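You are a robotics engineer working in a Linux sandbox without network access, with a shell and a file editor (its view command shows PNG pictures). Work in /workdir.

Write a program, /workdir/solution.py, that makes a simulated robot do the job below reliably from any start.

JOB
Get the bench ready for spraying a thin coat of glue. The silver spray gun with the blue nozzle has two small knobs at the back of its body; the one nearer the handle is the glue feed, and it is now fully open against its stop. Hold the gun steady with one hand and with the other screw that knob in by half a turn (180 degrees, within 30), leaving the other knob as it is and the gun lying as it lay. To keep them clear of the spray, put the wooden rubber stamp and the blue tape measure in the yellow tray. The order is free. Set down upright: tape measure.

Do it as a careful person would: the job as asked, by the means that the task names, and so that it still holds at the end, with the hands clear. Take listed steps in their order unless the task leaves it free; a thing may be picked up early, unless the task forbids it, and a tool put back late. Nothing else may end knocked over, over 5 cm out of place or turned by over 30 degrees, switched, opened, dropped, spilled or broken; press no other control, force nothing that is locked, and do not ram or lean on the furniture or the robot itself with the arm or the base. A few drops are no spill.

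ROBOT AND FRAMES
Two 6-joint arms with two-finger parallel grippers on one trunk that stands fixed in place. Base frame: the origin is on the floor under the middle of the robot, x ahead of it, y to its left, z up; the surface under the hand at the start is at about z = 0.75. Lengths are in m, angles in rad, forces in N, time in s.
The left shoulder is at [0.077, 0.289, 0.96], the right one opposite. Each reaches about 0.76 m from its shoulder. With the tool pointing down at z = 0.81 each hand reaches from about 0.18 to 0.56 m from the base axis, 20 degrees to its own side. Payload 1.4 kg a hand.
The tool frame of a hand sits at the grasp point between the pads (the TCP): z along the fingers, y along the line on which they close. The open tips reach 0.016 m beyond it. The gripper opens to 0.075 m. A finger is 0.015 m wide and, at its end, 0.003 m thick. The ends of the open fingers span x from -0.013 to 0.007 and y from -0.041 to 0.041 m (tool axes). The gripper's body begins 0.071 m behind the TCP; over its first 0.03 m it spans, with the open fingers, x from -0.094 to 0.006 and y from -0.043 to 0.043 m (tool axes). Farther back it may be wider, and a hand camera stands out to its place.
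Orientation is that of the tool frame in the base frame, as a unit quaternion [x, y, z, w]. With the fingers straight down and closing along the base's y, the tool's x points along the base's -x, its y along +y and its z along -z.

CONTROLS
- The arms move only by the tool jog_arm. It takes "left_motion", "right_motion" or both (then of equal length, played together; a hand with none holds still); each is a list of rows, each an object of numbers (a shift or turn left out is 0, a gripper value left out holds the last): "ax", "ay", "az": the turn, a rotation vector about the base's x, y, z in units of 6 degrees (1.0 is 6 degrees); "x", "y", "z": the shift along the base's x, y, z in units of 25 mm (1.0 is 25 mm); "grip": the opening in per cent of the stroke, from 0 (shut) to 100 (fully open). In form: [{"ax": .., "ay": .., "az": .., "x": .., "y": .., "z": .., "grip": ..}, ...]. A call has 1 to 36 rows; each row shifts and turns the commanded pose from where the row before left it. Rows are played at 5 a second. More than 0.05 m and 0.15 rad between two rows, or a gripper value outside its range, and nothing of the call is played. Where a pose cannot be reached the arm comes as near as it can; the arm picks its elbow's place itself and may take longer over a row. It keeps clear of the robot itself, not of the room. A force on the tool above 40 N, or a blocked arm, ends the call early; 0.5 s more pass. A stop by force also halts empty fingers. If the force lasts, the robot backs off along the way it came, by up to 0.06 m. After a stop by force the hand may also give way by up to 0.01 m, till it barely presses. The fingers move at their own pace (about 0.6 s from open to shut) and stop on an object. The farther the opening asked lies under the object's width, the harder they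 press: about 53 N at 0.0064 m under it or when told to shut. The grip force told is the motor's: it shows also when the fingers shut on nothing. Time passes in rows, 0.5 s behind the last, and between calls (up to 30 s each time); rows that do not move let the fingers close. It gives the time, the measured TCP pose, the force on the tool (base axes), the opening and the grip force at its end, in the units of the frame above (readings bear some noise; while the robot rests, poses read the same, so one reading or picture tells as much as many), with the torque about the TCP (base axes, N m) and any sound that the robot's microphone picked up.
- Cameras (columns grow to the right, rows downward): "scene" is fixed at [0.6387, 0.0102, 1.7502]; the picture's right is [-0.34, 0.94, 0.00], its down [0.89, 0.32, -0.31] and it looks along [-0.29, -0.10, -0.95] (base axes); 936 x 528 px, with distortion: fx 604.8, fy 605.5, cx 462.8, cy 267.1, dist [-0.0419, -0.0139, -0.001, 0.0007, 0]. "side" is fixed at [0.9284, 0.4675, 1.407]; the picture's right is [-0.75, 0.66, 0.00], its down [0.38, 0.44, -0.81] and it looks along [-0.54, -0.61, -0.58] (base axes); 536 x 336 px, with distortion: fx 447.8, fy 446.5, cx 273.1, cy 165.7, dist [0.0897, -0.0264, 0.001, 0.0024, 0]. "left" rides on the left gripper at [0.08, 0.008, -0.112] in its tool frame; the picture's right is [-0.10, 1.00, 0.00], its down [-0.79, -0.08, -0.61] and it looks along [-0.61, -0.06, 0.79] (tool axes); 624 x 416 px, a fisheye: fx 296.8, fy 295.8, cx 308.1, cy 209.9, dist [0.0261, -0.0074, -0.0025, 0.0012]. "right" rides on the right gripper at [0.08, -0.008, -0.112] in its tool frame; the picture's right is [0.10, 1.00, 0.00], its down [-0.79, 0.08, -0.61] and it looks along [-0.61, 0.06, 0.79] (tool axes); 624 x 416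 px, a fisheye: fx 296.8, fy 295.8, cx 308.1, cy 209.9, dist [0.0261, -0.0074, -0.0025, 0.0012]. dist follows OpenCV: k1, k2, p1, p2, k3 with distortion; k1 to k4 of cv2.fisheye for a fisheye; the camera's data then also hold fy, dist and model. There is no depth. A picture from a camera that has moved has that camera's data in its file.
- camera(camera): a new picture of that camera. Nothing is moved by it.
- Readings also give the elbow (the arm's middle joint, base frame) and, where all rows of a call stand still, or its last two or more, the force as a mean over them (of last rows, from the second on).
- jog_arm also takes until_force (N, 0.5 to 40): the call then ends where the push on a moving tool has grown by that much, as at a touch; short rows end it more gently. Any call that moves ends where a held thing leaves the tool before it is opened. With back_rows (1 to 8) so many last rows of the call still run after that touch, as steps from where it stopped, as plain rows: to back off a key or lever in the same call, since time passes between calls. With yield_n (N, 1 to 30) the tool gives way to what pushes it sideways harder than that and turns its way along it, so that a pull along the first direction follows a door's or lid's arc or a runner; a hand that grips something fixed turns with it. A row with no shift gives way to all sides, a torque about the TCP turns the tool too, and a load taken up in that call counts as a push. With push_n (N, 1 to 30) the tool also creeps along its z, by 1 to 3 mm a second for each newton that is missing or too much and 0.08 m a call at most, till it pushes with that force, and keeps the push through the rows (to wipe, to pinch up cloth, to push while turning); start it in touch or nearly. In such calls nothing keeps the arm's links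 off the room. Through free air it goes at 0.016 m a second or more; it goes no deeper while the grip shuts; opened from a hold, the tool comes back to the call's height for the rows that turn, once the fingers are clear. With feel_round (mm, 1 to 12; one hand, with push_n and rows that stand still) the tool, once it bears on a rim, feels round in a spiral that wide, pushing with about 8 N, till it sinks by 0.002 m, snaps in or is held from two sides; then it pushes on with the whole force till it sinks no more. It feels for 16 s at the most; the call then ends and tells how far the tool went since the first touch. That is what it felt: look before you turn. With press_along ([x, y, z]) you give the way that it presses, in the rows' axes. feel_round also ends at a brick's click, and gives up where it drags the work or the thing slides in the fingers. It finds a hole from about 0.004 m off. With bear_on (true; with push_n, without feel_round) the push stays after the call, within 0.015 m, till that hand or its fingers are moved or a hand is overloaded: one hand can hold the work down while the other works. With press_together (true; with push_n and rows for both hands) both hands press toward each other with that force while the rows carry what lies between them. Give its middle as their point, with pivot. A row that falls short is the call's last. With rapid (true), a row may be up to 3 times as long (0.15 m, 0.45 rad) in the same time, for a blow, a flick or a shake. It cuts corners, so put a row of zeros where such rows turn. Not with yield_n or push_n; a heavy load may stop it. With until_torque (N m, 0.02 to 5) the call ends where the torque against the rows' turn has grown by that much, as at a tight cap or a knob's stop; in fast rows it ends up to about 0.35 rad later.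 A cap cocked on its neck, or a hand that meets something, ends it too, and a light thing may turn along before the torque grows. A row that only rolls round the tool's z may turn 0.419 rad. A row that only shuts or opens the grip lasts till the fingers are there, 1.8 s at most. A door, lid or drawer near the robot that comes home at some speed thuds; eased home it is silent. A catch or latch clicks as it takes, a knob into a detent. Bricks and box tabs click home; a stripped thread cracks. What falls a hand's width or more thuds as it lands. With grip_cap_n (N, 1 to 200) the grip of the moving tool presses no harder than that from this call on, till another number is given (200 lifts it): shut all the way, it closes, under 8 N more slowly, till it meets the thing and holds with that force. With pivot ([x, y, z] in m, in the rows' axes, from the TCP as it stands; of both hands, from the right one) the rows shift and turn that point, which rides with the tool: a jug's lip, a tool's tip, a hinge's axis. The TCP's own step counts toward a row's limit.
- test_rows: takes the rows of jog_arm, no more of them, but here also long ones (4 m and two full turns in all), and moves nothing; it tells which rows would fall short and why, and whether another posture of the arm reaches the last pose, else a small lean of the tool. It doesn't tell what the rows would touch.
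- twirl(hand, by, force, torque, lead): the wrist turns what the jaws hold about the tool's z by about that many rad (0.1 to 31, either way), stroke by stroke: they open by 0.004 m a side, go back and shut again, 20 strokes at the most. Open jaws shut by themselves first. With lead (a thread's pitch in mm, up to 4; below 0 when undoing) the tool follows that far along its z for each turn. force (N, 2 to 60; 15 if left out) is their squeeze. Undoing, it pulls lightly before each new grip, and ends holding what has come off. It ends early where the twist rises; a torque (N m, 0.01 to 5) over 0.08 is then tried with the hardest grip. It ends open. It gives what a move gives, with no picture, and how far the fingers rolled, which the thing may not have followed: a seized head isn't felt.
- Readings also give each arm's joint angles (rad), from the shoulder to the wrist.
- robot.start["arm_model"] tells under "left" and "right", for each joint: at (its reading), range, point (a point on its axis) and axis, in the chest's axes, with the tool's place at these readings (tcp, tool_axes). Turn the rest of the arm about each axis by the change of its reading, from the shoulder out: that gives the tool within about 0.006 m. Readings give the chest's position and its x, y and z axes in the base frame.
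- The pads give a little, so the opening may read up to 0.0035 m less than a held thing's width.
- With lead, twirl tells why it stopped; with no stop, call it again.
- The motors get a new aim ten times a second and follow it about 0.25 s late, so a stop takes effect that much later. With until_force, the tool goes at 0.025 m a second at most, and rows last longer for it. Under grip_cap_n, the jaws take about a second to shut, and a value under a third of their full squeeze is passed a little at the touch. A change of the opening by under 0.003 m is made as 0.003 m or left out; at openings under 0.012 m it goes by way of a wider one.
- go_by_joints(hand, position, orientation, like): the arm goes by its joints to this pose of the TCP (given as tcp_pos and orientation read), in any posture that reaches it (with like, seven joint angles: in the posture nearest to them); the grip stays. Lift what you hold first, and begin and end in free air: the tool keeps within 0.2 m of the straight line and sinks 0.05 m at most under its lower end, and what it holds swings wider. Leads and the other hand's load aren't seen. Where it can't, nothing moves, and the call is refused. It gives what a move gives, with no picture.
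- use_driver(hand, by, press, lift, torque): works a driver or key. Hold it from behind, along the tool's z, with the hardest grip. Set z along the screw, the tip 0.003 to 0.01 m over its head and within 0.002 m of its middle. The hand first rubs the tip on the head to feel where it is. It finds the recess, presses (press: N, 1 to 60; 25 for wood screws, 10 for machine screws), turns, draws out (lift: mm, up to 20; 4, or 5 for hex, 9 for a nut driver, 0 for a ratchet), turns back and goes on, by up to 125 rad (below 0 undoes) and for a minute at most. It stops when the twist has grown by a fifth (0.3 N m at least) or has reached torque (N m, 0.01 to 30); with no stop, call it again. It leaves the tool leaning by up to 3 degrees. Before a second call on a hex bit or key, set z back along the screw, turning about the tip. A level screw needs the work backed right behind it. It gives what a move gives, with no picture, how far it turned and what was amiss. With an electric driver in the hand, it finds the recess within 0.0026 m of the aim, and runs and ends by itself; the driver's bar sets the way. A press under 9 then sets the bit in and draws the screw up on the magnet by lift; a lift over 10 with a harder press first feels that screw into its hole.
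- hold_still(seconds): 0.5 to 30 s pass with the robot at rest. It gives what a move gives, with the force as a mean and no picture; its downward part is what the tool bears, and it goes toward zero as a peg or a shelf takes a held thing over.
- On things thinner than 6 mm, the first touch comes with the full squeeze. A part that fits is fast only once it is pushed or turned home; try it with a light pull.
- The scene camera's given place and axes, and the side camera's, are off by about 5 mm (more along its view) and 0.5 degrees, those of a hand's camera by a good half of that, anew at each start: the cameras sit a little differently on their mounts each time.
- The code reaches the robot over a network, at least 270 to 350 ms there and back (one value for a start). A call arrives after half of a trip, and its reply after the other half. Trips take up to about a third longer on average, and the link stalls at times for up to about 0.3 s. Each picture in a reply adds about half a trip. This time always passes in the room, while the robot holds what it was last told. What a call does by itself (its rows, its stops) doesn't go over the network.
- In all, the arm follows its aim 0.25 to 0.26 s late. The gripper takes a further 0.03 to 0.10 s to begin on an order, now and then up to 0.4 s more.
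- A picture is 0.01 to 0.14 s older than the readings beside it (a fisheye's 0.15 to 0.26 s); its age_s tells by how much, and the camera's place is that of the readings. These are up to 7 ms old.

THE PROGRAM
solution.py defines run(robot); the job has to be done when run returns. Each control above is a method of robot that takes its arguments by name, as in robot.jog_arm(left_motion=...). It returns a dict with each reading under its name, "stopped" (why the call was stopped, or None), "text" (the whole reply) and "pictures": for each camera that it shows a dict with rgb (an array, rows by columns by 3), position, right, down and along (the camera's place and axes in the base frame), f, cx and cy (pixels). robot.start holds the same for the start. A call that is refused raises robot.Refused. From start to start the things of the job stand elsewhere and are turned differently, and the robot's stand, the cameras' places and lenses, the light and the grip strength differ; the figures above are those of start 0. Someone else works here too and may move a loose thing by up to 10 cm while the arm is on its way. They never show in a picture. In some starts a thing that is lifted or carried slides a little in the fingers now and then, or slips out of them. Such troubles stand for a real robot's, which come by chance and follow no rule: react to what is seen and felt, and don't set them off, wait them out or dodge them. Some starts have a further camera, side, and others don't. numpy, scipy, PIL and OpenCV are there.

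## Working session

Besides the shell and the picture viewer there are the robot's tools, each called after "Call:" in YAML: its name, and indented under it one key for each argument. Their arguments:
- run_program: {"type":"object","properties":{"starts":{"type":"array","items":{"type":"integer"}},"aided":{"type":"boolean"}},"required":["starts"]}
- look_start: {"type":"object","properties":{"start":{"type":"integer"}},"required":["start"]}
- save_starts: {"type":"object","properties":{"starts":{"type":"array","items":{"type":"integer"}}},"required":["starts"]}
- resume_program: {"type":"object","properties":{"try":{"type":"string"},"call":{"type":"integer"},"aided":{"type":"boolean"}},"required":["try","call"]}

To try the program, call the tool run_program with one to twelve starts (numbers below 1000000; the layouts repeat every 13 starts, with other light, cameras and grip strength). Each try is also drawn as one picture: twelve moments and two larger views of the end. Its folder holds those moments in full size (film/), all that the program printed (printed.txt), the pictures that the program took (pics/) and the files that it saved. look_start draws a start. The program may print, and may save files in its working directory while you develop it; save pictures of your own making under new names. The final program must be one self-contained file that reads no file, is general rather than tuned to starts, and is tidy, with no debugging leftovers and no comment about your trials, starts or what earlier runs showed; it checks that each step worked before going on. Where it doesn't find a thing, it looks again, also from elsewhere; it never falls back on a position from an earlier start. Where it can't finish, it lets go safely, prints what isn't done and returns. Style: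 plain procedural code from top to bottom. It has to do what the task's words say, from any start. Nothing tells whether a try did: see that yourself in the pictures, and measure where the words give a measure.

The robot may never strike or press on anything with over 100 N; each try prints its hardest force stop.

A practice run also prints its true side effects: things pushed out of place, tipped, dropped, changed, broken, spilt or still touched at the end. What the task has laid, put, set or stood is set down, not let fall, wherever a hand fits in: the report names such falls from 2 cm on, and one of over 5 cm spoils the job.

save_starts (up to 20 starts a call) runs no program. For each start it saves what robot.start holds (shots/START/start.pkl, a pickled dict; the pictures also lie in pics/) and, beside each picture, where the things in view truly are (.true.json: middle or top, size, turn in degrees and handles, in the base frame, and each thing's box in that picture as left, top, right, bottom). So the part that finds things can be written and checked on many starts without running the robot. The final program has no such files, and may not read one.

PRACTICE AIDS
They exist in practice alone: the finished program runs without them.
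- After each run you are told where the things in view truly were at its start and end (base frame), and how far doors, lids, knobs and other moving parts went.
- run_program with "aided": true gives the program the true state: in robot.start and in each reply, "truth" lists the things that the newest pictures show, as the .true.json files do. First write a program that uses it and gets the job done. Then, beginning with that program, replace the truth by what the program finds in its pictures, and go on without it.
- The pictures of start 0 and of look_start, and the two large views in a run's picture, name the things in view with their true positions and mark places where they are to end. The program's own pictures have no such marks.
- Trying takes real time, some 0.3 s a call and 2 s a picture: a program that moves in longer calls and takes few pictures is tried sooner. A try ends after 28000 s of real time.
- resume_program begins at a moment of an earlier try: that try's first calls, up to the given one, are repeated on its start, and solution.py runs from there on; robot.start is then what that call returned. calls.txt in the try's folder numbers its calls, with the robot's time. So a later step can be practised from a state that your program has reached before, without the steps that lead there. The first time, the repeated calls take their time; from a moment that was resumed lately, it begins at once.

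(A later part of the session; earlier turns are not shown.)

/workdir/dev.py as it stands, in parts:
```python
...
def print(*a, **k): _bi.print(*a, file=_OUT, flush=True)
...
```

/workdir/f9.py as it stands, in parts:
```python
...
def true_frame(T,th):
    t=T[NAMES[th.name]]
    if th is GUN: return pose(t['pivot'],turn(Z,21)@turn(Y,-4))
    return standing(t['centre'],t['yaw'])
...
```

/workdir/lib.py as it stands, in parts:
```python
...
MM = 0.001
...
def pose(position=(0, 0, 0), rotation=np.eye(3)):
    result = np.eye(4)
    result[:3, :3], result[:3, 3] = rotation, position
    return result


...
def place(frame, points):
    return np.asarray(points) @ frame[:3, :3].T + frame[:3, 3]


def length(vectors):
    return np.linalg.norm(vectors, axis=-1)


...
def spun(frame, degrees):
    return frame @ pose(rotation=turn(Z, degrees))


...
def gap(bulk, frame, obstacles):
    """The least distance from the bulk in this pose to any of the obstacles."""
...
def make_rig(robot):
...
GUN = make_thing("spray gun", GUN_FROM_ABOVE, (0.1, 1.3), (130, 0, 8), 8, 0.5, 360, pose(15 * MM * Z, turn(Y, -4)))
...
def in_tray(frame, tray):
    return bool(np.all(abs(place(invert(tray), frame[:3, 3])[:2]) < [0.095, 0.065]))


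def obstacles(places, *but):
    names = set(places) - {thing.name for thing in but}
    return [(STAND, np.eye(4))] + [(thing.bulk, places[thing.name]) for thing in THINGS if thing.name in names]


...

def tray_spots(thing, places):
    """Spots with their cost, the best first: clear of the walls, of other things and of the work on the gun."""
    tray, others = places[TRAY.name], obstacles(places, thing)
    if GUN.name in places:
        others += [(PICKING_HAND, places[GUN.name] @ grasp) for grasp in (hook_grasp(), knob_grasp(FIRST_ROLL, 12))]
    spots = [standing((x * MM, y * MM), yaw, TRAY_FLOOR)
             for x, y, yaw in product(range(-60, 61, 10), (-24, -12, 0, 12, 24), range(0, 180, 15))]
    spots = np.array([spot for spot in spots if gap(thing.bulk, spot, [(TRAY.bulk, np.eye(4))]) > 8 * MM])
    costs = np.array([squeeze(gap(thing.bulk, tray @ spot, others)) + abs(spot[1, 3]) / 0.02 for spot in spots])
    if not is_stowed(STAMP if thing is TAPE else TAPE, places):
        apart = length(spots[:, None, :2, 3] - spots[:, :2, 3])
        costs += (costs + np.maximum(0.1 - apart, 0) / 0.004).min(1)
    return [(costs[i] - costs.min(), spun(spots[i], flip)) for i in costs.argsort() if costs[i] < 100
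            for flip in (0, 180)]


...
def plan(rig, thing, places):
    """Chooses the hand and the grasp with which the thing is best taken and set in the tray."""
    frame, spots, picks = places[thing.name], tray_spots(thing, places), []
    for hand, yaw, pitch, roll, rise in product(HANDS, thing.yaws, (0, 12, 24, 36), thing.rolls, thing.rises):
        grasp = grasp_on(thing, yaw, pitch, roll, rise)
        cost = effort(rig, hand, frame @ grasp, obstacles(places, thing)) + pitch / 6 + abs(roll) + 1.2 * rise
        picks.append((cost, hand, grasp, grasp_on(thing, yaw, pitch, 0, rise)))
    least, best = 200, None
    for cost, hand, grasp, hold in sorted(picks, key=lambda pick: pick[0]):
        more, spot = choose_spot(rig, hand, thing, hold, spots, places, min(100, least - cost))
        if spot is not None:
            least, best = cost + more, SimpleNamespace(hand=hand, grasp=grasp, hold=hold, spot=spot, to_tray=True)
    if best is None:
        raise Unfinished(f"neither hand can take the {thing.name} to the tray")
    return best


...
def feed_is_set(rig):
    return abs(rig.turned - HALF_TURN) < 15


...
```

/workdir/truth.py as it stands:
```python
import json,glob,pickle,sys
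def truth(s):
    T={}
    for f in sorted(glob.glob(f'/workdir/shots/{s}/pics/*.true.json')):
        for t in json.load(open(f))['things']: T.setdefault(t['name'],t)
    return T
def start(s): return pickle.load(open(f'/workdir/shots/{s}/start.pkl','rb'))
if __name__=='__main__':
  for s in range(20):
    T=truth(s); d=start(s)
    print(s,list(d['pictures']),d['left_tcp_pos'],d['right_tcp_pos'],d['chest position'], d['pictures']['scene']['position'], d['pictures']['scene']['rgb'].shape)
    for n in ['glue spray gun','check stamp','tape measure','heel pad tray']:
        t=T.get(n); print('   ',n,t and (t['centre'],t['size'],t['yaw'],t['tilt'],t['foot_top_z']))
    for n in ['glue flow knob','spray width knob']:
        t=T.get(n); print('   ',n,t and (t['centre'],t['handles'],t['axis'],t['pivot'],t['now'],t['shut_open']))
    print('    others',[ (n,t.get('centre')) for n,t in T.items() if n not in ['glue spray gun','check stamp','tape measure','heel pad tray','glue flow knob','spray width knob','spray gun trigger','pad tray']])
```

View /workdir/v/a.png

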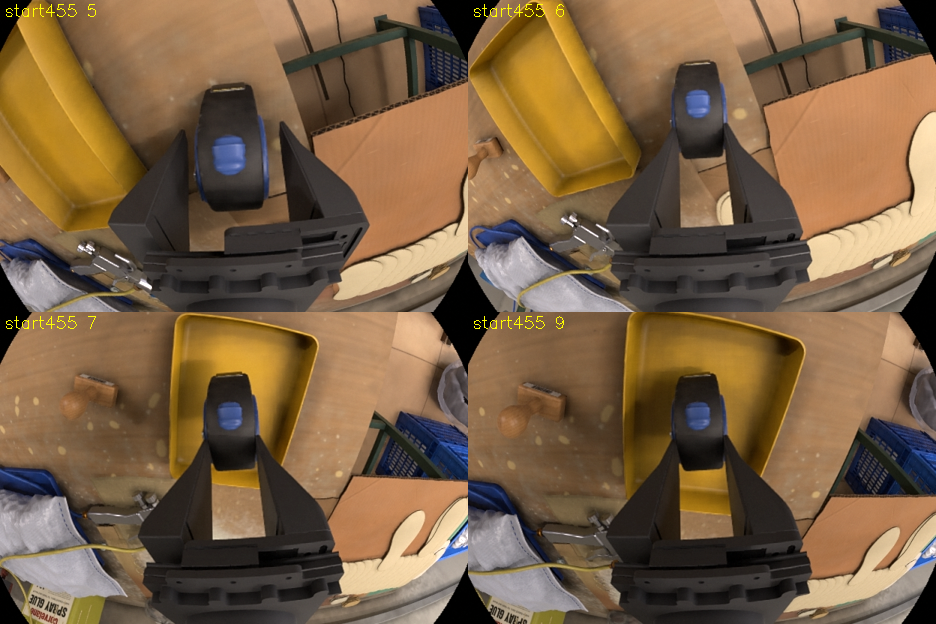

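```bash
cd /workdir; python3 - <<'E'
p='src/f_stow.py'; s=open(p).read()
def rep(a,b):
    global s
    assert s.count(a)==1,a; s=s.replace(a,b)
rep('def tray_spots(thing, places):\n    """Spots with their cost, the best first: clear of the walls, of other things and of the work on the gun."""',
    'def tray_spots(rig, thing, places):\n    """Spots with their cost, the best first: clear of the walls, of other things and of the work still to come."""')
rep('    if GUN.name in places:\n        others +=','    if GUN.name in places and not feed_is_set(rig):\n        others +=')
rep('''        apart = length(spots[:, None, :2, 3] - spots[:, :2, 3])
        costs += (costs + np.maximum(0.1 - apart, 0) / 0.004).min(1)
''','''        spans = np.array([np.ptp(place(spot, thing.bulk.points)[:, 0]) / 2 for spot in spots])
        room = abs(spots[:, None, 0, 3] - spots[:, 0, 3]) - spans[:, None] - spans
        costs += (costs + np.maximum(40 - room / MM, 0)).min(1)
''')
rep('tray_spots(thing, places), []','tray_spots(rig, thing, places), []')
open(p,'w').write(s)
E
cp lib.py lib_prev.py; cat src/[a-z]_*.py > lib.py; python3 p1.py
cat > p5.py <<'E'
import sys,importlib,truth,f9,numpy as np
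L=importlib.import_module(sys.argv[1]); from types import SimpleNamespace
rng=np.random.default_rng(1); N=int(sys.argv[2])
for s in range(13):
    d=truth.start(s); T=truth.truth(s); out=[]
    for k in range(N):
        rig=L.make_rig(SimpleNamespace(start=d))
        off=L.pose(np.r_[rng.normal(0,.006,2),0])
        places={th.name:off@L.spun(f9.true_frame(T,th),rng.normal(0,2)) for th in L.THINGS}
        if len(sys.argv)>3:
            th=rng.choice(['tray','tape measure','stamp'])
            for _ in range(50):
                a=rng.uniform(0,6.28); f=L.pose(rng.uniform(.03,.1)*np.array([np.cos(a),np.sin(a),0]))@places[th]
                t=[t for t in L.THINGS if t.name==th][0]
                if L.gap(t.bulk,f,L.obstacles(places,t))>.03 and .25<f[0,3]<.5 and f[1,3]<.25 and not (th!='tray' and L.in_tray(f,places['tray'])): places[th]=f; break
        res=''
        for th in (L.TAPE,L.STAMP):
            job=None
            for turned in (0,180):
                rig.turned=turned
                try: job=L.plan(rig,th,places); break
                except L.Unfinished: pass
            rig.turned=0
            res+='F' if job is None else '.' if turned==0 else 'k'
            if job is not None: places[th.name]=L.pose(np.r_[rng.normal(0,.008,2),0])@places['tray']@job.spot
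        out.append(res)
    print(s,' '.join(out),flush=True)
E
(python3 p5.py lib 12 > v/p5a.txt &  python3 p5.py lib 12 moved > v/p5b.txt; wait); cat v/p5a.txt v/p5b.txt
```

```text
0 | ta l lean  0 tw   -2  -55 sp  91  93 spot [-20. -12.]  -90 gaps  26  34  20   6 0.5s | st r lean 12 tw  -22  -45 sp 206 104 spot [50.  0.]   75 gaps  64  18  25  65 0.7s
1 | ta l lean  0 tw  -65   34 sp 141  87 spot [-40.   0.]   90 gaps  49  19  32  29 0.5s | st r lean  0 tw    0   22 sp 236 153 spot [40.  0.]   15 gaps  49  18  23  34 0.4s
2 | ta l lean  0 tw  -88   61 sp  88 220 spot [40.  0.]  -90 gaps  22  19  32  89 0.6s | st r lean  0 tw    2   44 sp 109  99 spot [-50.   0.]  -75 gaps  50  23  25  73 0.4s
3 | ta l lean  0 tw  105   18 sp  91 210 spot [-40.   0.]  -90 gaps  27  18  32  87 0.5s | st l lean 12 tw    1    4 sp  87 214 spot [40.  0.]  120 gaps  37  18  29  64 0.6s
4 | ta l lean 12 tw  -49  -80 sp  82 219 spot [-30.   0.]  -90 gaps  36  24  32 107 0.5s | st r lean 24 tw  -43   19 sp 232  97 spot [ 50. -12.]  -90 gaps  85  15  24  59 0.9s
5 | ta l lean  0 tw  -90   36 sp  68 204 spot [40.  0.]  -90 gaps  24  19  32 102 0.5s | st r lean  0 tw   34   -1 sp  95 128 spot [-50.   0.]  -90 gaps  35  18  30  98 0.4s
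6 | ta l lean 24 tw  -27  -91 sp  87 218 spot [30.  0.]   90 gaps  38  21  32  72 0.6s | st l lean 12 tw   30   -2 sp  88 291 spot [-50.   0.]  -75 gaps  48  25  25 132 0.7s
7 | ta l lean 12 tw   74    3 sp  93 110 spot [30.  0.]   90 gaps  66  24  32  59 0.6s | st r lean  0 tw    9   20 sp 231  97 spot [-40.   0.]   60 gaps  35  19  23  45 0.4s
8 | ta l lean 12 tw   13   50 sp  92 173 spot [-30.   0.]   90 gaps  28  24  32  71 0.5s | st r lean  0 tw    7   26 sp 219 152 spot [50.  0.]  -75 gaps  40  18  25  67 0.4s
9 | ta l lean  0 tw   76  -34 sp 110  83 spot [-30.   0.]  -90 gaps  90  26  32  28 0.6s | st r lean  0 tw    8  -41 sp 133 127 spot [40.  0.]  -60 gaps  29  18  23  95 0.4s
10 | ta l lean 24 tw   51   19 sp  79 281 spot [-30.   0.]  -90 gaps  27  21  32  76 0.5s | st r lean 24 tw  -12   11 sp 169 102 spot [40.  0.]   75 gaps  61  19  29  52 0.5s
11 | ta l lean  0 tw  -24   12 sp 101 228 spot [40.  0.]  -90 gaps  25  18  32 100 0.5s | st l lean  0 tw    5   -1 sp 123 193 spot [-40.   0.]  -90 gaps  23  20  36  90 0.5s
12 | ta r lean 24 tw   -8  -11 sp 162  89 spot [30.  0.]   90 gaps  36  21  32  74 0.6s | st r lean 36 tw   23   51 sp 256  94 spot [-50. -12.]  -90 gaps 100  19  24 138 0.8s
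said ok 203 of them unsolved 0 [] least spare solved [ 2.  3.  7.  7.  9. 10. 11. 12.]
0 .. .. .. .. .. .. .. .. .. .. .. ..
1 .. .. .. .. .. .. .. .. .. .. .. ..
2 .. .. .. .. .. .. .. .. .. .. .. ..
3 .. .. .. .. .. .. .. .. .. .. .. ..
4 .. .. .. .. .. .. .. .. .. .. .. ..
5 .. .. .. .. .. .. .. .. .. .. .. ..
6 .. .. .. .. .. .. .. .. .. .. .. ..
7 .. .. .. .. .. .. .. .. .. .. .. ..
8 .. .. .. .. .. .. .. .. .. .. .. ..
9 .. .. .. .. .. .. .. .. .. .. .. ..
10 .. .. .. .. .. .. .. .. .. .. .. ..
11 .. .. .. .. .. .. .. .. .. .. .. ..
12 .. .. .. .. .. .. .. .. .. .. .. ..
0 .. .. .. .. .. .. .. .. .. .. .. ..
1 .. .. .. .. .. .. .. .. .. .. .. ..
2 .. .. .. .. .. .. .. .. .. .. .. ..
3 .. .. .. .. .. .. .. .. .. .. .. ..
4 .. .. .. .. .. .. .. .. .. .. .. ..
5 .. .. .. .. .. .. .. .. .. .. .. ..
6 .. .. .. .. .. .. .. .. .. .. .. ..
7 .. .. .. .. .. .. .. .. .. .. .. ..
8 .. .. .. .. .. .. .. .. .. .. .. ..
9 .. .. .. .. .. .. .. .. .. .. .. .k
10 .. .. .. .. .. .. .. .. .. .. .. ..
11 .. .. .. .. .. .. .. .. .. .. .. ..
12 .. .. .. .. .. .. .. .. .. .. .. ..
```

```bash
cd /workdir; sed -i 's|costs += (costs + np.maximum(40 - room / MM, 0)).min(1)|costs += (costs + np.maximum(0.04 - room, 0) / 0.002).min(1)|' src/f_stow.py; cat src/[a-z]_*.py > lib.py; python3 p1.py;  (python3 p5.py lib 20 > v/p5a.txt &  python3 p5.py lib 20 moved > v/p5b.txt; wait); cat v/p5a.txt v/p5b.txt
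```

```text
0 | ta l lean  0 tw   -2  -53 sp  91 109 spot [  0. -12.]  -90 gaps  26  37  20  20 0.4s | st r lean 24 tw  -60  -67 sp 230 129 spot [60.  0.]   90 gaps  48  17  21  74 0.6s
1 | ta l lean  0 tw  -65   34 sp 141  87 spot [-40.   0.]   90 gaps  49  19  32  29 0.5s | st r lean  0 tw    0   22 sp 236 153 spot [40.  0.]   15 gaps  49  18  23  34 0.4s
2 | ta l lean  0 tw  -88   61 sp  88 220 spot [40.  0.]  -90 gaps  22  19  32  89 0.6s | st r lean  0 tw    2   44 sp 109  99 spot [-50.   0.]  -75 gaps  50  23  25  73 0.5s
3 | ta l lean  0 tw  105   18 sp  91 210 spot [-40.   0.]  -90 gaps  27  18  32  87 0.5s | st l lean 12 tw    1    4 sp  87 214 spot [40.  0.]  120 gaps  37  18  29  64 0.8s
4 | ta l lean 12 tw  -49  -80 sp  82 219 spot [-30.   0.]  -90 gaps  36  24  32 107 0.4s | st r lean 24 tw  -43   19 sp 232  97 spot [ 50. -12.]  -90 gaps  85  15  24  59 0.8s
5 | ta l lean  0 tw  -90   36 sp  68 204 spot [40.  0.]  -90 gaps  24  19  32 102 0.6s | st r lean  0 tw   34   -1 sp  95 128 spot [-50.   0.]  -90 gaps  35  18  30  98 0.4s
6 | ta l lean 24 tw  -27  -91 sp  87 218 spot [30.  0.]   90 gaps  38  21  32  72 0.5s | st l lean 12 tw   30   -2 sp  88 291 spot [-50.   0.]  -75 gaps  48  25  25 132 0.8s
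7 | ta l lean 12 tw   74    3 sp  93 110 spot [30.  0.]   90 gaps  66  24  32  59 0.7s | st r lean  0 tw    9   20 sp 231  97 spot [-40.   0.]   60 gaps  35  19  23  45 0.4s
8 | ta l lean 12 tw   13   50 sp  92 173 spot [-30.   0.]   90 gaps  28  24  32  71 0.5s | st r lean  0 tw    7   26 sp 219 152 spot [50.  0.]  -75 gaps  40  18  25  67 0.4s
9 | ta l lean  0 tw   76  -34 sp 110  83 spot [-30.   0.]  -90 gaps  90  26  32  28 0.7s | st r lean  0 tw    8  -41 sp 133 127 spot [40.  0.]  -60 gaps  29  18  23  95 0.4s
10 | ta l lean 24 tw   51   19 sp  79 281 spot [-30.   0.]  -90 gaps  27  21  32  76 0.5s | st r lean 24 tw  -12   11 sp 169 102 spot [40.  0.]   75 gaps  61  19  29  52 0.5s
11 | ta l lean  0 tw  -24   12 sp 101 228 spot [40.  0.]  -90 gaps  25  18  32 100 0.4s | st l lean  0 tw    5   -1 sp 123 193 spot [-40.   0.]  -90 gaps  23  20  36  90 0.5s
12 | ta r lean 24 tw   -8  -11 sp 162  89 spot [30.  0.]   90 gaps  36  21  32  74 0.6s | st r lean 36 tw   23   51 sp 256  94 spot [-50. -12.]  -90 gaps 100  19  24 138 0.8s
said ok 203 of them unsolved 0 [] least spare solved [ 2.  3.  7.  7.  9. 10. 11. 12.]
0 .. .. .. .. .. .. .. .. .. .. .. .. .. .. .. .. .. .. .. ..
1 .. .. .. .. .. .. .. .. .. .. .. .. .. .. .. .. .. .. .. ..
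2 .. .. .. .. .. .. .. .. .. .. .. .. .. .. .. .. .. .. .. ..
3 .. .. .. .. .. .. .. .. .. .. .. .. .. .. .. .. .. .. .. ..
4 .. .. .. .. .. .. .. .. .. .. .. .. .. .. .. .. .. .. .. ..
5 .. .. .. .. .. .. .. .. .. .. .. .. .. .. .. .. .. .. .. ..
6 .. .. .. .. .. .. .. .. .. .. .. .. .. .. .. .. .. .. .. ..
7 .. .. .. .. .. .. .. .. .. .. .. .. .. .. .. .. .. .. .. ..
8 .. .. .. .. .. .. .. .. .. .. .. .. .. .. .. .. .. .. .. ..
9 .. .. .. .. .. .. .. .. .. .. .. .. .. .. .. .. .. .. .. ..
10 .. .. .. .. .. .. .. .. .. .. .. .. .. .. .. .. .. .. .. ..
11 .. .. .. .. .. .. .. .. .. .. .. .. .. .. .. .. .. .. .. ..
12 .. .. .. .. .. .. .. .. .. .. .. .. .. .. .. .. .. .. .. ..
0 .. .. .. .. .. .. .. .. .. .. .. .. .. .. .. .. .. .k .. ..
1 .. .. .. .. .. .. .. .. .. .. .. .. .. .. .. .. .. .. .. .k
2 .. .. .. .. .. .. .. .. .. .. .. .. .. .. .. .. .. .. .. ..
3 .. .. .. .. .. .. .. .. .. .. .. .. .. .. .. .. .. .. .. ..
4 .. .. .. .. .. .. .. .. .. .. .. .. .. .. .. .. .. .. .. ..
5 .. .. .. .. .. .. .. .. .. .. .. .. .. .. .. .. .. .. .. ..
6 .. .. .. .. .. .. .. .. .. .. .. .. .. .. .. .. .. .. .. ..
7 .. .. .. .. .. .. .. .. .. .. .. .. .. .. .. .. .. .. .. ..
8 .. .. .. .. .. .. .. .. .. .. .. .. .. .. .. .. .. .. .. ..
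9 .. .. .. .. .. .. .. .. .. .. .. .. .. .k .. .k .. .. .. ..
10 .. .. .. .. .. .. .. .. .. .. .. .. .. .. .. .. .. .. .. ..
11 .. .. .. .. .. .. .. .. .. .. .. .. .. .. .. .. .. .. .. ..
12 .. .. .. .. .. .. .. .. .. .. .. .. .. .. .. .. .. .. .. ..
```

```bash
cd /workdir; cat src/[a-z]_*.py dev.py > solution.py; awk 'length>120' src/*.py
```

```text
(no output)
```

Call:
run_program:
  starts: [468,470,472,474,475,476,477,478,480,481,482,484]

```text
start 468: the program ran to its end; ended at 348 s after 148 calls; force stops 0; side effects: none; picture: runs/031_start468/film.png
truly, at the start (base frame, m): glue spray gun middle [0.618, -0.128, 0.771], turned 21.0 degrees; glue flow knob middle [0.527, -0.111, 0.765], turned to 360.0 degrees (shut 0.0, open 360.0); check stamp middle [0.349, -0.141, 0.789], turned -112.0 degrees; pad tray top [0.372, 0.037, 0.754], turned 174.0 degrees; tape measure middle [0.448, 0.185, 0.783], turned 161.0 degrees; heel pad tray middle [0.372, 0.037, 0.77], turned 174.0 degrees; spray width knob middle [0.527, -0.088, 0.765], turned to 180.0 degrees (shut 0.0, open 180.0); spray gun trigger middle [0.624, -0.126, 0.771], turned to -0.0 degrees (shut 0.0, open 16.0)
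truly, at the end (base frame, m): glue spray gun middle [0.618, -0.129, 0.771], turned 21.0 degrees; glue flow knob middle [0.528, -0.112, 0.765], turned to 180.4 degrees (shut 0.0, open 360.0); check stamp middle [0.308, 0.034, 0.793], turned -95.0 degrees; pad tray top [0.372, 0.037, 0.754], turned 174.0 degrees; tape measure middle [0.369, 0.053, 0.787], turned 84.0 degrees; blue air hose middle [0.59, -0.649, 0.797]; blue crate lid middle [0.658, -0.495, 0.757], turned -90.0 degrees
truly, parts that move: glue flow knob turns from 0 (shut) to 360 (open) degrees: 360 at the start, 180.4 to 360 on the way, 180.4 at the end; spray width knob turns from 0 (shut) to 180 (open) degrees: 180 at the start, 180 to 180 on the way, 180 at the end; spray gun trigger turns from 0 (shut) to 16 (open) degrees: -0 at the start, -0 to -0 on the way, -0 at the end

start 470: the program ran to its end; ended at 356 s after 157 calls; force stops 0; side effects: none; picture: runs/031_start470/film.png
truly, at the start (base frame, m): glue spray gun middle [0.618, -0.128, 0.771], turned 21.0 degrees; glue flow knob middle [0.527, -0.111, 0.765], turned to 360.0 degrees (shut 0.0, open 360.0); check stamp middle [0.39, -0.107, 0.789], turned -27.0 degrees; pad tray top [0.289, 0.061, 0.754], turned 114.0 degrees; tape measure middle [0.448, 0.083, 0.783], turned -122.0 degrees; heel pad tray middle [0.289, 0.061, 0.77], turned 114.0 degrees; spray width knob middle [0.527, -0.088, 0.765], turned to 180.0 degrees (shut 0.0, open 180.0); spray gun trigger middle [0.624, -0.126, 0.771], turned to -0.0 degrees (shut 0.0, open 16.0)
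truly, at the end (base frame, m): glue spray gun middle [0.619, -0.129, 0.771], turned 21.0 degrees; glue flow knob middle [0.529, -0.112, 0.765], turned to 182.2 degrees (shut 0.0, open 360.0); check stamp middle [0.289, 0.02, 0.793], turned -25.0 degrees; pad tray top [0.289, 0.061, 0.754], turned 114.0 degrees; tape measure middle [0.27, 0.094, 0.787], turned -157.0 degrees; blue air hose middle [0.59, -0.649, 0.797]
truly, parts that move: glue flow knob turns from 0 (shut) to 360 (open) degrees: 360 at the start, 182.2 to 360 on the way, 182.2 at the end; spray width knob turns from 0 (shut) to 180 (open) degrees: 180 at the start, 180 to 180 on the way, 180 at the end; spray gun trigger turns from 0 (shut) to 16 (open) degrees: -0 at the start, -0 to -0 on the way, -0 at the end

start 472: the program ran to its end; ended at 349 s after 144 calls; force stops 0; side effects: none; picture: runs/031_start472/film.png
truly, at the start (base frame, m): glue spray gun middle [0.668, -0.077, 0.771], turned 21.0 degrees; glue flow knob middle [0.577, -0.061, 0.765], turned to 360.0 degrees (shut 0.0, open 360.0); check stamp middle [0.39, -0.214, 0.789], turned 159.0 degrees; pad tray top [0.339, 0.103, 0.754], turned -24.0 degrees; tape measure middle [0.508, 0.202, 0.783], turned -60.0 degrees; heel pad tray middle [0.339, 0.103, 0.77], turned -24.0 degrees; spray width knob middle [0.577, -0.038, 0.765], turned to 180.0 degrees (shut 0.0, open 180.0); spray gun trigger middle [0.674, -0.076, 0.771], turned to -0.0 degrees (shut 0.0, open 16.0)
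truly, at the end (base frame, m): glue spray gun middle [0.67, -0.08, 0.771], turned 21.0 degrees; glue flow knob middle [0.579, -0.063, 0.765], turned to 185.9 degrees (shut 0.0, open 360.0); check stamp middle [0.376, 0.079, 0.793], turned -157.0 degrees; pad tray top [0.339, 0.103, 0.754], turned -24.0 degrees; tape measure middle [0.307, 0.118, 0.787], turned -113.0 degrees; blue air hose middle [0.641, -0.598, 0.797]; heel pad tray middle [0.339, 0.103, 0.77], turned -24.0 degrees
truly, parts that move: glue flow knob turns from 0 (shut) to 360 (open) degrees: 360 at the start, 185.9 to 360 on the way, 185.9 at the end; spray width knob turns from 0 (shut) to 180 (open) degrees: 180 at the start, 180 to 180 on the way, 180 at the end; spray gun trigger turns from 0 (shut) to 16 (open) degrees: -0 at the start, -0 to -0 on the way, -0 at the end

start 474: the program ran to its end; ended at 343 s after 143 calls; force stops 0; side effects: none; picture: runs/031_start474/film.png
truly, at the start (base frame, m): glue spray gun middle [0.618, -0.128, 0.771], turned 21.0 degrees; glue flow knob middle [0.527, -0.111, 0.765], turned to 360.0 degrees (shut 0.0, open 360.0); check stamp middle [0.27, -0.099, 0.789], turned -93.0 degrees; pad tray top [0.295, 0.134, 0.754], turned -24.0 degrees; tape measure middle [0.441, -0.027, 0.783], turned 116.0 degrees; heel pad tray middle [0.295, 0.134, 0.77], turned -24.0 degrees; spray width knob middle [0.527, -0.088, 0.765], turned to 180.0 degrees (shut 0.0, open 180.0); spray gun trigger middle [0.624, -0.126, 0.771], turned to -0.0 degrees (shut 0.0, open 16.0); medium foam insole middle [0.696, 0.176, 0.755], turned -179.0 degrees; medium foam insole middle [0.7, 0.179, 0.758], turned -180.0 degrees
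truly, at the end (base frame, m): glue spray gun middle [0.618, -0.128, 0.771], turned 21.0 degrees; glue flow knob middle [0.528, -0.111, 0.765], turned to 181.0 degrees (shut 0.0, open 360.0); check stamp middle [0.246, 0.155, 0.793], turned -97.0 degrees; pad tray top [0.295, 0.134, 0.754], turned -24.0 degrees; tape measure middle [0.325, 0.124, 0.787], turned 66.0 degrees; heel pad tray middle [0.295, 0.134, 0.77], turned -24.0 degrees; blue air hose middle [0.59, -0.649, 0.797]
truly, parts that move: glue flow knob turns from 0 (shut) to 360 (open) degrees: 360 at the start, 181 to 360 on the way, 181 at the end; spray width knob turns from 0 (shut) to 180 (open) degrees: 180 at the start, 180 to 180 on the way, 180 at the end; spray gun trigger turns from 0 (shut) to 16 (open) degrees: -0 at the start, -0 to -0 on the way, -0 at the end

start 475: the program ran to its end; ended at 350 s after 153 calls; force stops 0; side effects: none; picture: runs/031_start475/film.png
truly, at the start (base frame, m): glue spray gun middle [0.618, -0.128, 0.771], turned 21.0 degrees; glue flow knob middle [0.527, -0.111, 0.765], turned to 360.0 degrees (shut 0.0, open 360.0); check stamp middle [0.307, -0.232, 0.789], turned -124.0 degrees; pad tray top [0.314, -0.051, 0.754], turned -145.0 degrees; tape measure middle [0.469, 0.133, 0.783], turned 50.0 degrees; heel pad tray middle [0.314, -0.051, 0.77], turned -145.0 degrees; spray width knob middle [0.527, -0.088, 0.765], turned to 180.0 degrees (shut 0.0, open 180.0); spray gun trigger middle [0.624, -0.126, 0.771], turned to -0.0 degrees (shut 0.0, open 16.0); crumpled film scrap middle [0.718, -0.259, 0.755]; blue crate lid middle [0.658, -0.495, 0.757], turned -90.0 degrees; woven sack of foam blanks middle [0.708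, -0.491, 0.824], turned -89.0 degrees; yellow glue hose middle [0.769, -0.456, 0.901]
truly, at the end (base frame, m): glue spray gun middle [0.619, -0.129, 0.771], turned 22.0 degrees; glue flow knob middle [0.528, -0.113, 0.765], turned to 189.1 degrees (shut 0.0, open 360.0); check stamp middle [0.33, -0.031, 0.793], turned -71.0 degrees; pad tray top [0.314, -0.051, 0.754], turned -145.0 degrees; tape measure middle [0.289, -0.073, 0.787], turned -55.0 degrees; blue air hose middle [0.591, -0.649, 0.797]
truly, parts that move: glue flow knob turns from 0 (shut) to 360 (open) degrees: 360 at the start, 189.1 to 360 on the way, 189.1 at the end; spray width knob turns from 0 (shut) to 180 (open) degrees: 180 at the start, 180 to 180 on the way, 180 at the end; spray gun trigger turns from 0 (shut) to 16 (open) degrees: -0 at the start, -0 to -0 on the way, -0 at the end

start 476: the program ran to its end; ended at 345 s after 144 calls; force stops 0; side effects: none; picture: runs/031_start476/film.png
truly, at the start (base frame, m): glue spray gun middle [0.618, -0.128, 0.771], turned 21.0 degrees; glue flow knob middle [0.527, -0.111, 0.765], turned to 360.0 degrees (shut 0.0, open 360.0); check stamp middle [0.306, -0.194, 0.789], turned 151.0 degrees; pad tray top [0.298, -0.006, 0.754], turned -91.0 degrees; tape measure middle [0.431, 0.041, 0.783], turned -22.0 degrees; heel pad tray middle [0.298, -0.006, 0.77], turned -91.0 degrees; spray width knob middle [0.527, -0.088, 0.765], turned to 180.0 degrees (shut 0.0, open 180.0); spray gun trigger middle [0.624, -0.126, 0.771], turned to -0.0 degrees (shut 0.0, open 16.0)
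truly, at the end (base frame, m): glue spray gun middle [0.618, -0.129, 0.771], turned 22.0 degrees; glue flow knob middle [0.527, -0.113, 0.765], turned to 185.1 degrees (shut 0.0, open 360.0); check stamp middle [0.302, -0.057, 0.793], turned 179.0 degrees; pad tray top [0.298, -0.006, 0.754], turned -91.0 degrees; tape measure middle [0.295, 0.026, 0.787], turned -1.0 degrees; blue air hose middle [0.591, -0.649, 0.797]
truly, parts that move: glue flow knob turns from 0 (shut) to 360 (open) degrees: 360 at the start, 185.1 to 360 on the way, 185.1 at the end; spray width knob turns from 0 (shut) to 180 (open) degrees: 180 at the start, 180 to 180 on the way, 180 at the end; spray gun trigger turns from 0 (shut) to 16 (open) degrees: -0 at the start, -0 to -0 on the way, -0 at the end

start 477: the program ran to its end; ended at 410 s after 173 calls; force stops 0; side effects: none; picture: runs/031_start477/film.png
truly, at the start (base frame, m): glue spray gun middle [0.618, -0.128, 0.771], turned 21.0 degrees; glue flow knob middle [0.527, -0.111, 0.765], turned to 360.0 degrees (shut 0.0, open 360.0); check stamp middle [0.38, -0.139, 0.789], turned 156.0 degrees; pad tray top [0.327, 0.0, 0.754], turned -172.0 degrees; tape measure middle [0.461, 0.196, 0.783], turned -114.0 degrees; heel pad tray middle [0.327, 0.0, 0.77], turned -172.0 degrees; spray width knob middle [0.527, -0.088, 0.765], turned to 180.0 degrees (shut 0.0, open 180.0); spray gun trigger middle [0.624, -0.126, 0.771], turned to -0.0 degrees (shut 0.0, open 16.0); medium foam insole middle [0.696, 0.176, 0.755], turned -179.0 degrees; medium foam insole middle [0.7, 0.179, 0.758], turned -180.0 degrees; blue air hose middle [0.591, -0.649, 0.797]
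truly, at the end (base frame, m): glue spray gun middle [0.619, -0.13, 0.771], turned 21.0 degrees; glue flow knob middle [0.529, -0.113, 0.765], turned to 184.5 degrees (shut 0.0, open 360.0); check stamp middle [0.278, -0.005, 0.793], turned 115.0 degrees; pad tray top [0.327, 0.0, 0.754], turned -172.0 degrees; tape measure middle [0.357, 0.009, 0.787], turned 98.0 degrees; blue air hose middle [0.591, -0.649, 0.797]
truly, parts that move: glue flow knob turns from 0 (shut) to 360 (open) degrees: 360 at the start, 184.5 to 360 on the way, 184.5 at the end; spray width knob turns from 0 (shut) to 180 (open) degrees: 180 at the start, 180 to 180 on the way, 180 at the end; spray gun trigger turns from 0 (shut) to 16 (open) degrees: -0 at the start, -0 to -0 on the way, -0 at the end

start 478: the program ran to its end; ended at 372 s after 155 calls; force stops 0; side effects: none; picture: runs/031_start478/film.png
truly, at the start (base frame, m): glue spray gun middle [0.618, -0.128, 0.771], turned 21.0 degrees; glue flow knob middle [0.527, -0.111, 0.765], turned to 360.0 degrees (shut 0.0, open 360.0); check stamp middle [0.442, -0.127, 0.789], turned -76.0 degrees; pad tray top [0.336, 0.145, 0.754], turned -99.0 degrees; tape measure middle [0.442, -0.016, 0.783], turned -174.0 degrees; heel pad tray middle [0.336, 0.145, 0.77], turned -99.0 degrees; spray width knob middle [0.527, -0.088, 0.765], turned to 180.0 degrees (shut 0.0, open 180.0); spray gun trigger middle [0.624, -0.126, 0.771], turned to -0.0 degrees (shut 0.0, open 16.0); medium foam insole middle [0.696, 0.176, 0.755], turned -179.0 degrees; medium foam insole middle [0.7, 0.179, 0.758], turned -180.0 degrees
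truly, at the end (base frame, m): glue spray gun middle [0.618, -0.129, 0.771], turned 22.0 degrees; glue flow knob middle [0.527, -0.114, 0.765], turned to 182.6 degrees (shut 0.0, open 360.0); check stamp middle [0.348, 0.203, 0.793], turned -24.0 degrees; pad tray top [0.336, 0.145, 0.754], turned -99.0 degrees; tape measure middle [0.332, 0.107, 0.787], turned -99.0 degrees; heel pad tray middle [0.336, 0.145, 0.77], turned -99.0 degrees; blue air hose middle [0.591, -0.649, 0.797]
truly, parts that move: glue flow knob turns from 0 (shut) to 360 (open) degrees: 360 at the start, 182.6 to 360 on the way, 182.6 at the end; spray width knob turns from 0 (shut) to 180 (open) degrees: 180 at the start, 180 to 180 on the way, 180 at the end; spray gun trigger turns from 0 (shut) to 16 (open) degrees: -0 at the start, -0 to -0 on the way, -0 at the end

start 480: the program ran to its end; ended at 431 s after 168 calls; force stops 0; side effects: none; picture: runs/031_start480/film.png
truly, at the start (base frame, m): glue spray gun middle [0.618, -0.128, 0.771], turned 21.0 degrees; glue flow knob middle [0.527, -0.111, 0.765], turned to 360.0 degrees (shut 0.0, open 360.0); check stamp middle [0.423, -0.204, 0.789], turned 151.0 degrees; pad tray top [0.299, 0.151, 0.754], turned -41.0 degrees; tape measure middle [0.397, -0.03, 0.783], turned 32.0 degrees; heel pad tray middle [0.299, 0.151, 0.77], turned -41.0 degrees; spray width knob middle [0.527, -0.088, 0.765], turned to 180.0 degrees (shut 0.0, open 180.0); spray gun trigger middle [0.624, -0.126, 0.771], turned to -0.0 degrees (shut 0.0, open 16.0); medium foam insole middle [0.696, 0.176, 0.755], turned -179.0 degrees; medium foam insole middle [0.7, 0.179, 0.758], turned -180.0 degrees
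truly, at the end (base frame, m): glue spray gun middle [0.618, -0.129, 0.771], turned 21.0 degrees; glue flow knob middle [0.528, -0.113, 0.765], turned to 182.6 degrees (shut 0.0, open 360.0); check stamp middle [0.321, 0.116, 0.793], turned -177.0 degrees; pad tray top [0.299, 0.151, 0.754], turned -41.0 degrees; tape measure middle [0.271, 0.178, 0.787], turned 18.0 degrees; heel pad tray middle [0.299, 0.151, 0.77], turned -41.0 degrees; blue air hose middle [0.591, -0.649, 0.797]
truly, parts that move: glue flow knob turns from 0 (shut) to 360 (open) degrees: 360 at the start, 182.6 to 360 on the way, 182.6 at the end; spray width knob turns from 0 (shut) to 180 (open) degrees: 180 at the start, 180 to 180 on the way, 180 at the end; spray gun trigger turns from 0 (shut) to 16 (open) degrees: -0 at the start, -0 to -0 on the way, -0 at the end

start 481: the program ran to its end; ended at 374 s after 151 calls; force stops 0; side effects: none; picture: runs/031_start481/film.png
truly, at the start (base frame, m): glue spray gun middle [0.618, -0.128, 0.771], turned 21.0 degrees; glue flow knob middle [0.527, -0.111, 0.765], turned to 360.0 degrees (shut 0.0, open 360.0); check stamp middle [0.349, -0.141, 0.789], turned -112.0 degrees; pad tray top [0.372, 0.037, 0.754], turned 174.0 degrees; tape measure middle [0.448, 0.185, 0.783], turned 161.0 degrees; heel pad tray middle [0.372, 0.037, 0.77], turned 174.0 degrees; spray width knob middle [0.527, -0.088, 0.765], turned to 180.0 degrees (shut 0.0, open 180.0); spray gun trigger middle [0.624, -0.126, 0.771], turned to -0.0 degrees (shut 0.0, open 16.0); crumpled film scrap middle [0.718, -0.259, 0.755]; medium foam insole middle [0.696, 0.176, 0.755], turned -179.0 degrees; medium foam insole middle [0.7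, 0.179, 0.758], turned -180.0 degrees
truly, at the end (base frame, m): glue spray gun middle [0.619, -0.13, 0.771], turned 22.0 degrees; glue flow knob middle [0.528, -0.113, 0.765], turned to 180.4 degrees (shut 0.0, open 360.0); check stamp middle [0.309, 0.033, 0.793], turned -97.0 degrees; pad tray top [0.372, 0.037, 0.754], turned 174.0 degrees; tape measure middle [0.37, 0.04, 0.787], turned 83.0 degrees; blue air hose middle [0.591, -0.649, 0.797]; blue crate lid middle [0.658, -0.495, 0.757], turned -90.0 degrees
truly, parts that move: glue flow knob turns from 0 (shut) to 360 (open) degrees: 360 at the start, 180.4 to 360 on the way, 180.4 at the end; spray width knob turns from 0 (shut) to 180 (open) degrees: 180 at the start, 180 to 180 on the way, 180 at the end; spray gun trigger turns from 0 (shut) to 16 (open) degrees: -0 at the start, -0 to -0 on the way, -0 at the end

start 482: the program ran to its end; ended at 334 s after 140 calls; force stops 0; side effects: none; picture: runs/031_start482/film.png
truly, at the start (base frame, m): glue spray gun middle [0.618, -0.128, 0.771], turned 21.0 degrees; glue flow knob middle [0.527, -0.111, 0.765], turned to 360.0 degrees (shut 0.0, open 360.0); check stamp middle [0.304, -0.244, 0.789], turned -137.0 degrees; pad tray top [0.33, -0.047, 0.754], turned -101.0 degrees; tape measure middle [0.405, 0.149, 0.783], turned -94.0 degrees; heel pad tray middle [0.33, -0.047, 0.77], turned -101.0 degrees; spray width knob middle [0.527, -0.088, 0.765], turned to 180.0 degrees (shut 0.0, open 180.0); spray gun trigger middle [0.624, -0.126, 0.771], turned to -0.0 degrees (shut 0.0, open 16.0); medium foam insole middle [0.696, 0.176, 0.755], turned -179.0 degrees; medium foam insole middle [0.7, 0.179,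 0.758], turned -180.0 degrees; crumpled film scrap middle [0.718, -0.259, 0.755]
truly, at the end (base frame, m): glue spray gun middle [0.618, -0.129, 0.771], turned 21.0 degrees; glue flow knob middle [0.528, -0.113, 0.765], turned to 182.5 degrees (shut 0.0, open 360.0); check stamp middle [0.326, -0.087, 0.793], turned -103.0 degrees; pad tray top [0.33, -0.047, 0.754], turned -101.0 degrees; tape measure middle [0.334, -0.009, 0.787], turned -12.0 degrees; blue air hose middle [0.59, -0.649, 0.797]
truly, parts that move: glue flow knob turns from 0 (shut) to 360 (open) degrees: 360 at the start, 182.5 to 360 on the way, 182.5 at the end; spray width knob turns from 0 (shut) to 180 (open) degrees: 180 at the start, 180 to 180 on the way, 180 at the end; spray gun trigger turns from 0 (shut) to 16 (open) degrees: -0 at the start, -0 to -0 on the way, -0 at the end

start 484: the program ran to its end; ended at 345 s after 150 calls; force stops 0; side effects: none; picture: runs/031_start484/film.png
truly, at the start (base frame, m): glue spray gun middle [0.618, -0.127, 0.771], turned 21.0 degrees; glue flow knob middle [0.527, -0.111, 0.765], turned to 360.0 degrees (shut 0.0, open 360.0); check stamp middle [0.27, -0.102, 0.789], turned -1.0 degrees; pad tray top [0.314, 0.139, 0.754], turned -95.0 degrees; tape measure middle [0.457, 0.086, 0.783], turned -99.0 degrees; heel pad tray middle [0.314, 0.139, 0.77], turned -95.0 degrees; blue air hose middle [0.591, -0.649, 0.797]; spray width knob middle [0.527, -0.088, 0.765], turned to 180.0 degrees (shut 0.0, open 180.0); blue crate lid middle [0.658, -0.495, 0.757], turned -90.0 degrees; woven sack of foam blanks middle [0.709, -0.491, 0.824], turned -89.0 degrees; medium foam insole middle [0.696, 0.176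, 0.755], turned -179.0 degrees; spray gun trigger middle [0.624, -0.126, 0.771], turned to -0.0 degrees (shut 0.0, open 16.0); medium foam insole middle [0.7, 0.179, 0.758], turned -180.0 degrees; yellow glue hose middle [0.769, -0.456, 0.901]
truly, at the end (base frame, m): glue spray gun middle [0.619, -0.13, 0.771], turned 22.0 degrees; glue flow knob middle [0.529, -0.114, 0.765], turned to 183.6 degrees (shut 0.0, open 360.0); check stamp middle [0.313, 0.097, 0.793], turned 27.0 degrees; pad tray top [0.314, 0.139, 0.754], turned -95.0 degrees; tape measure middle [0.311, 0.176, 0.787], turned 175.0 degrees; heel pad tray middle [0.314, 0.139, 0.77], turned -95.0 degrees; blue air hose middle [0.591, -0.648, 0.797]
truly, parts that move: glue flow knob turns from 0 (shut) to 360 (open) degrees: 360 at the start, 183.6 to 360 on the way, 183.6 at the end; spray width knob turns from 0 (shut) to 180 (open) degrees: 180 at the start, 180 to 180 on the way, 180 at the end; spray gun trigger turns from 0 (shut) to 16 (open) degrees: -0 at the start, -0 to -0 on the way, -0 at the end
```

```bash
cd /workdir; for s in 468 470 472 474 475 476 477 478 480 481 482 484; do echo == $s; grep "^Look\|^LIE\|^TURN\|LOST\|left the tool\|^Not\|^Stop\|slid [1-9][0-9]" runs/031_start$s/out.txt | cut -c1-200; done; for s in 477 480 470; do echo == $s; grep "^Look\|^LIE\|^TURN\|^PLAN\|^SURVEY\|STALE\|LOST\|pic.*tray\|steps\|slid" runs/031_start$s/out.txt | cut -c1-200; done; grep STROKE runs/031_start475/out.txt
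```

```text
== 468
== 470
== 472
== 474
== 475
== 476
== 477
== 478
== 480
   t39 r 9 ask [ 99.0  99.0 -99.0  99.0  20.7  41.7] short [ 41.2  38.1 -74.0  33.6   3.7   7.7] mm [-11.7  19.5   2.3] F [  0.2  -0.4  -0.1] stopped in row 7 (right hand): the held thing left the too
Looking again: the tape measure is not in the fingers.
LIE tape measure t83
== 481
== 482
== 484
== 477
SURVEY t8 pics 3 {'spray': '553 -111 22', 'tray': '346 -6 7', 'tape ': '479 186 72', 'stamp': '398 -144 158'}
PLAN t8 tape measure left lean 12 spot [ 30.0   0.0] -90
     slid 2
     slid 1
  pic 8 tray sup 0.81 sh 0.82 off [-19.5  -1.4  -1.2] [ -1.6  -0.5   1.9] z -1
  pic 9 tray sup 0.78 sh 0.78 off [  1.1   0.6   0.0] [  0.4   1.9  -0.4] z -1
  steps ['14.7 F-1.1', '-0.6>4.5 F0.2', '4.5>4.8 F-1.4']
SURVEY t72 pics 11 {'spray': '553 -111 22', 'tray': '351 -10 8', 'tape ': '373 6 101', 'stamp': '397 -144 159'}
PLAN t72 stamp right lean 0 spot [-50.0   0.0] 105
     slid 0
     slid 0
  pic 16 tray sup 0.98 sh 0.72 off [-25.0  -2.9  -2.9] [ -3.9   1.2   1.2] z -3
  pic 17 tray sup 0.91 sh 0.68 off [  1.8  -0.9  -0.5] [  0.5   0.2   0.1] z -4
  pic 18 tray sup 0.75 sh 0.65 off [  2.8   3.9   3.6] [ -0.1  -0.2  -0.1] z -0
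  steps ['13.7 F-0.4', '-2.0>-0.8 F0.1', '-9.0>-1.2 F3.9', '-1.2>-0.9 F0.2']
SURVEY t151 pics 22 {'spray': '553 -111 22', 'tray': '347 -10 8', 'tape ': '360 4 96', 'stamp': '296 -8 115'}
SURVEY t410 pics 50 {'spray': '555 -113 22', 'tray': '351 -10 8', 'tape ': '361 3 96', 'stamp': '296 -9 116'}
== 480
SURVEY t9 pics 3 {'spray': '537 -100 22', 'tray': '297 150 139', 'tape ': '397 -26 35', 'stamp': '422 -198 148'}
PLAN t9 tape measure right lean 24 spot [-30.0   0.0] -90
     slid 2
Looking again: the tape measure is not in the fingers.
SURVEY t47 pics 8 {'spray': '537 -100 22', 'tray': '298 149 139', 'tape ': '376 47 40', 'stamp': '423 -198 151'}
  pic 8 tray sup 0.95 sh 0.94 off [ 14.6   3.3  -3.5] [  0.7   0.2  -2.3] z -4
  pic 9 tray sup 0.80 sh 0.75 off [ -4.7  39.0  13.0] [  3.4  -6.2  -3.2] z 13
LIE tape measure t83
SURVEY t83 pics 11 {'spray': '537 -100 22', 'tray': '298 149 139', 'tape ': '376 47 39', 'stamp': '422 -198 148'}
PLAN t83 tape measure left lean 0 spot [ 40.0   0.0] -120
     slid 0
     slid 0
  pic 16 tray sup 0.97 sh 0.74 off [ 12.0  -0.3  -6.2] [  0.1  -1.0  -2.8] z -6
  pic 17 tray sup 0.93 sh 0.74 off [ -2.5  -1.9   1.2] [  0.3  -0.3  -0.3] z -5
  steps ['14.5 F-2.8', '-2.0>3.9 F3.4', '3.9>4.2 F-0.9']
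SURVEY t133 pics 19 {'spray': '537 -100 22', 'tray': '297 150 139', 'tape ': '272 182 24', 'stamp': '423 -198 147'}
PLAN t133 stamp right lean 24 spot [-40.0  12.0] 45
     slid 0
     slid 0
  pic 24 tray sup 0.92 sh 0.72 off [ -2.8  33.1  18.6] [  6.5   0.3   0.7] z 18
  pic 25 tray sup 0.95 sh 0.51 off [ -0.7   0.6   0.8] [ -0.6  -2.4  -0.8] z 19
  pic 26 tray sup 0.68 sh 0.65 off [ -4.2  -9.5   2.1] [  0.2   0.2   0.1] z 21
  steps ['12.4 F-0.5', '-2.0>0.9 F0.9', '-9.0>0.7 F2.0', '0.7>1.7 F-0.1']
SURVEY t196 pics 28 {'spray': '537 -100 22', 'tray': '297 150 139', 'tape ': '272 182 24', 'stamp': '320 119 6'}
SURVEY t430 pics 51 {'spray': '538 -102 22', 'tray': '297 150 139', 'tape ': '272 182 24', 'stamp': '320 119 2'}
== 470
SURVEY t8 pics 3 {'spray': '545 -114 21', 'tray': '293 50 114', 'tape ': '449 76 58', 'stamp': '393 -118 153'}
PLAN t8 tape measure left lean 0 spot [ 40.0   0.0] -90
     slid 4
     slid 4
  pic 8 tray sup 0.96 sh 0.80 off [-12.7   9.0  -0.9] [ -0.6   2.8  -2.8] z 0
  pic 9 tray sup 0.77 sh 0.72 off [  3.6   0.3   1.8] [  0.6   0.6  -0.2] z 2
  steps ['17.4 F-2.9', '1.9>4.2 F0.0', '-5.1>2.9 F4.8', '2.9>3.4 F-0.1']
SURVEY t64 pics 11 {'spray': '545 -114 21', 'tray': '293 50 114', 'tape ': '268 85 24', 'stamp': '393 -118 154'}
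PLAN t64 stamp right lean 0 spot [-40.0  12.0] 45
     slid 1
     slid 0
  pic 16 tray sup 0.95 sh 0.76 off [-10.9   1.1  -1.1] [ -0.0   3.3  -3.4] z -0
  pic 17 tray sup 0.75 sh 0.77 off [  7.0   1.1  -0.6] [  0.5   0.7  -0.4] z -1
  steps ['12.0 F-1.1', '-2.0>5.2 F1.0', '5.2>6.0 F-0.3']
SURVEY t118 pics 19 {'spray': '545 -114 21', 'tray': '293 50 114', 'tape ': '268 85 24', 'stamp': '288 9 155'}
SURVEY t355 pics 45 {'spray': '547 -115 21', 'tray': '293 50 114', 'tape ': '268 85 25', 'stamp': '289 9 155'}
STROKE asked 36.0 turned 35.1 sum 35.1 bend [ -2.5  -3.1   3.2 -28.2  14.0  -2.9]
STROKE asked 36.0 turned 35.1 sum 70.2 bend [ -2.5  -3.1   3.2 -28.2  14.0  -2.9]
STROKE asked 36.0 turned 34.9 sum 105.1 bend [ -2.5  -3.1   3.2 -28.2  14.0  -2.9]
STROKE asked 36.0 turned 35.0 sum 140.1 bend [ -2.5  -3.1   3.2 -28.2  14.0  -2.9]
STROKE asked 36.0 turned 34.7 sum 174.8 bend [ -2.5  -3.1   3.2 -28.2  14.0  -2.9]
```

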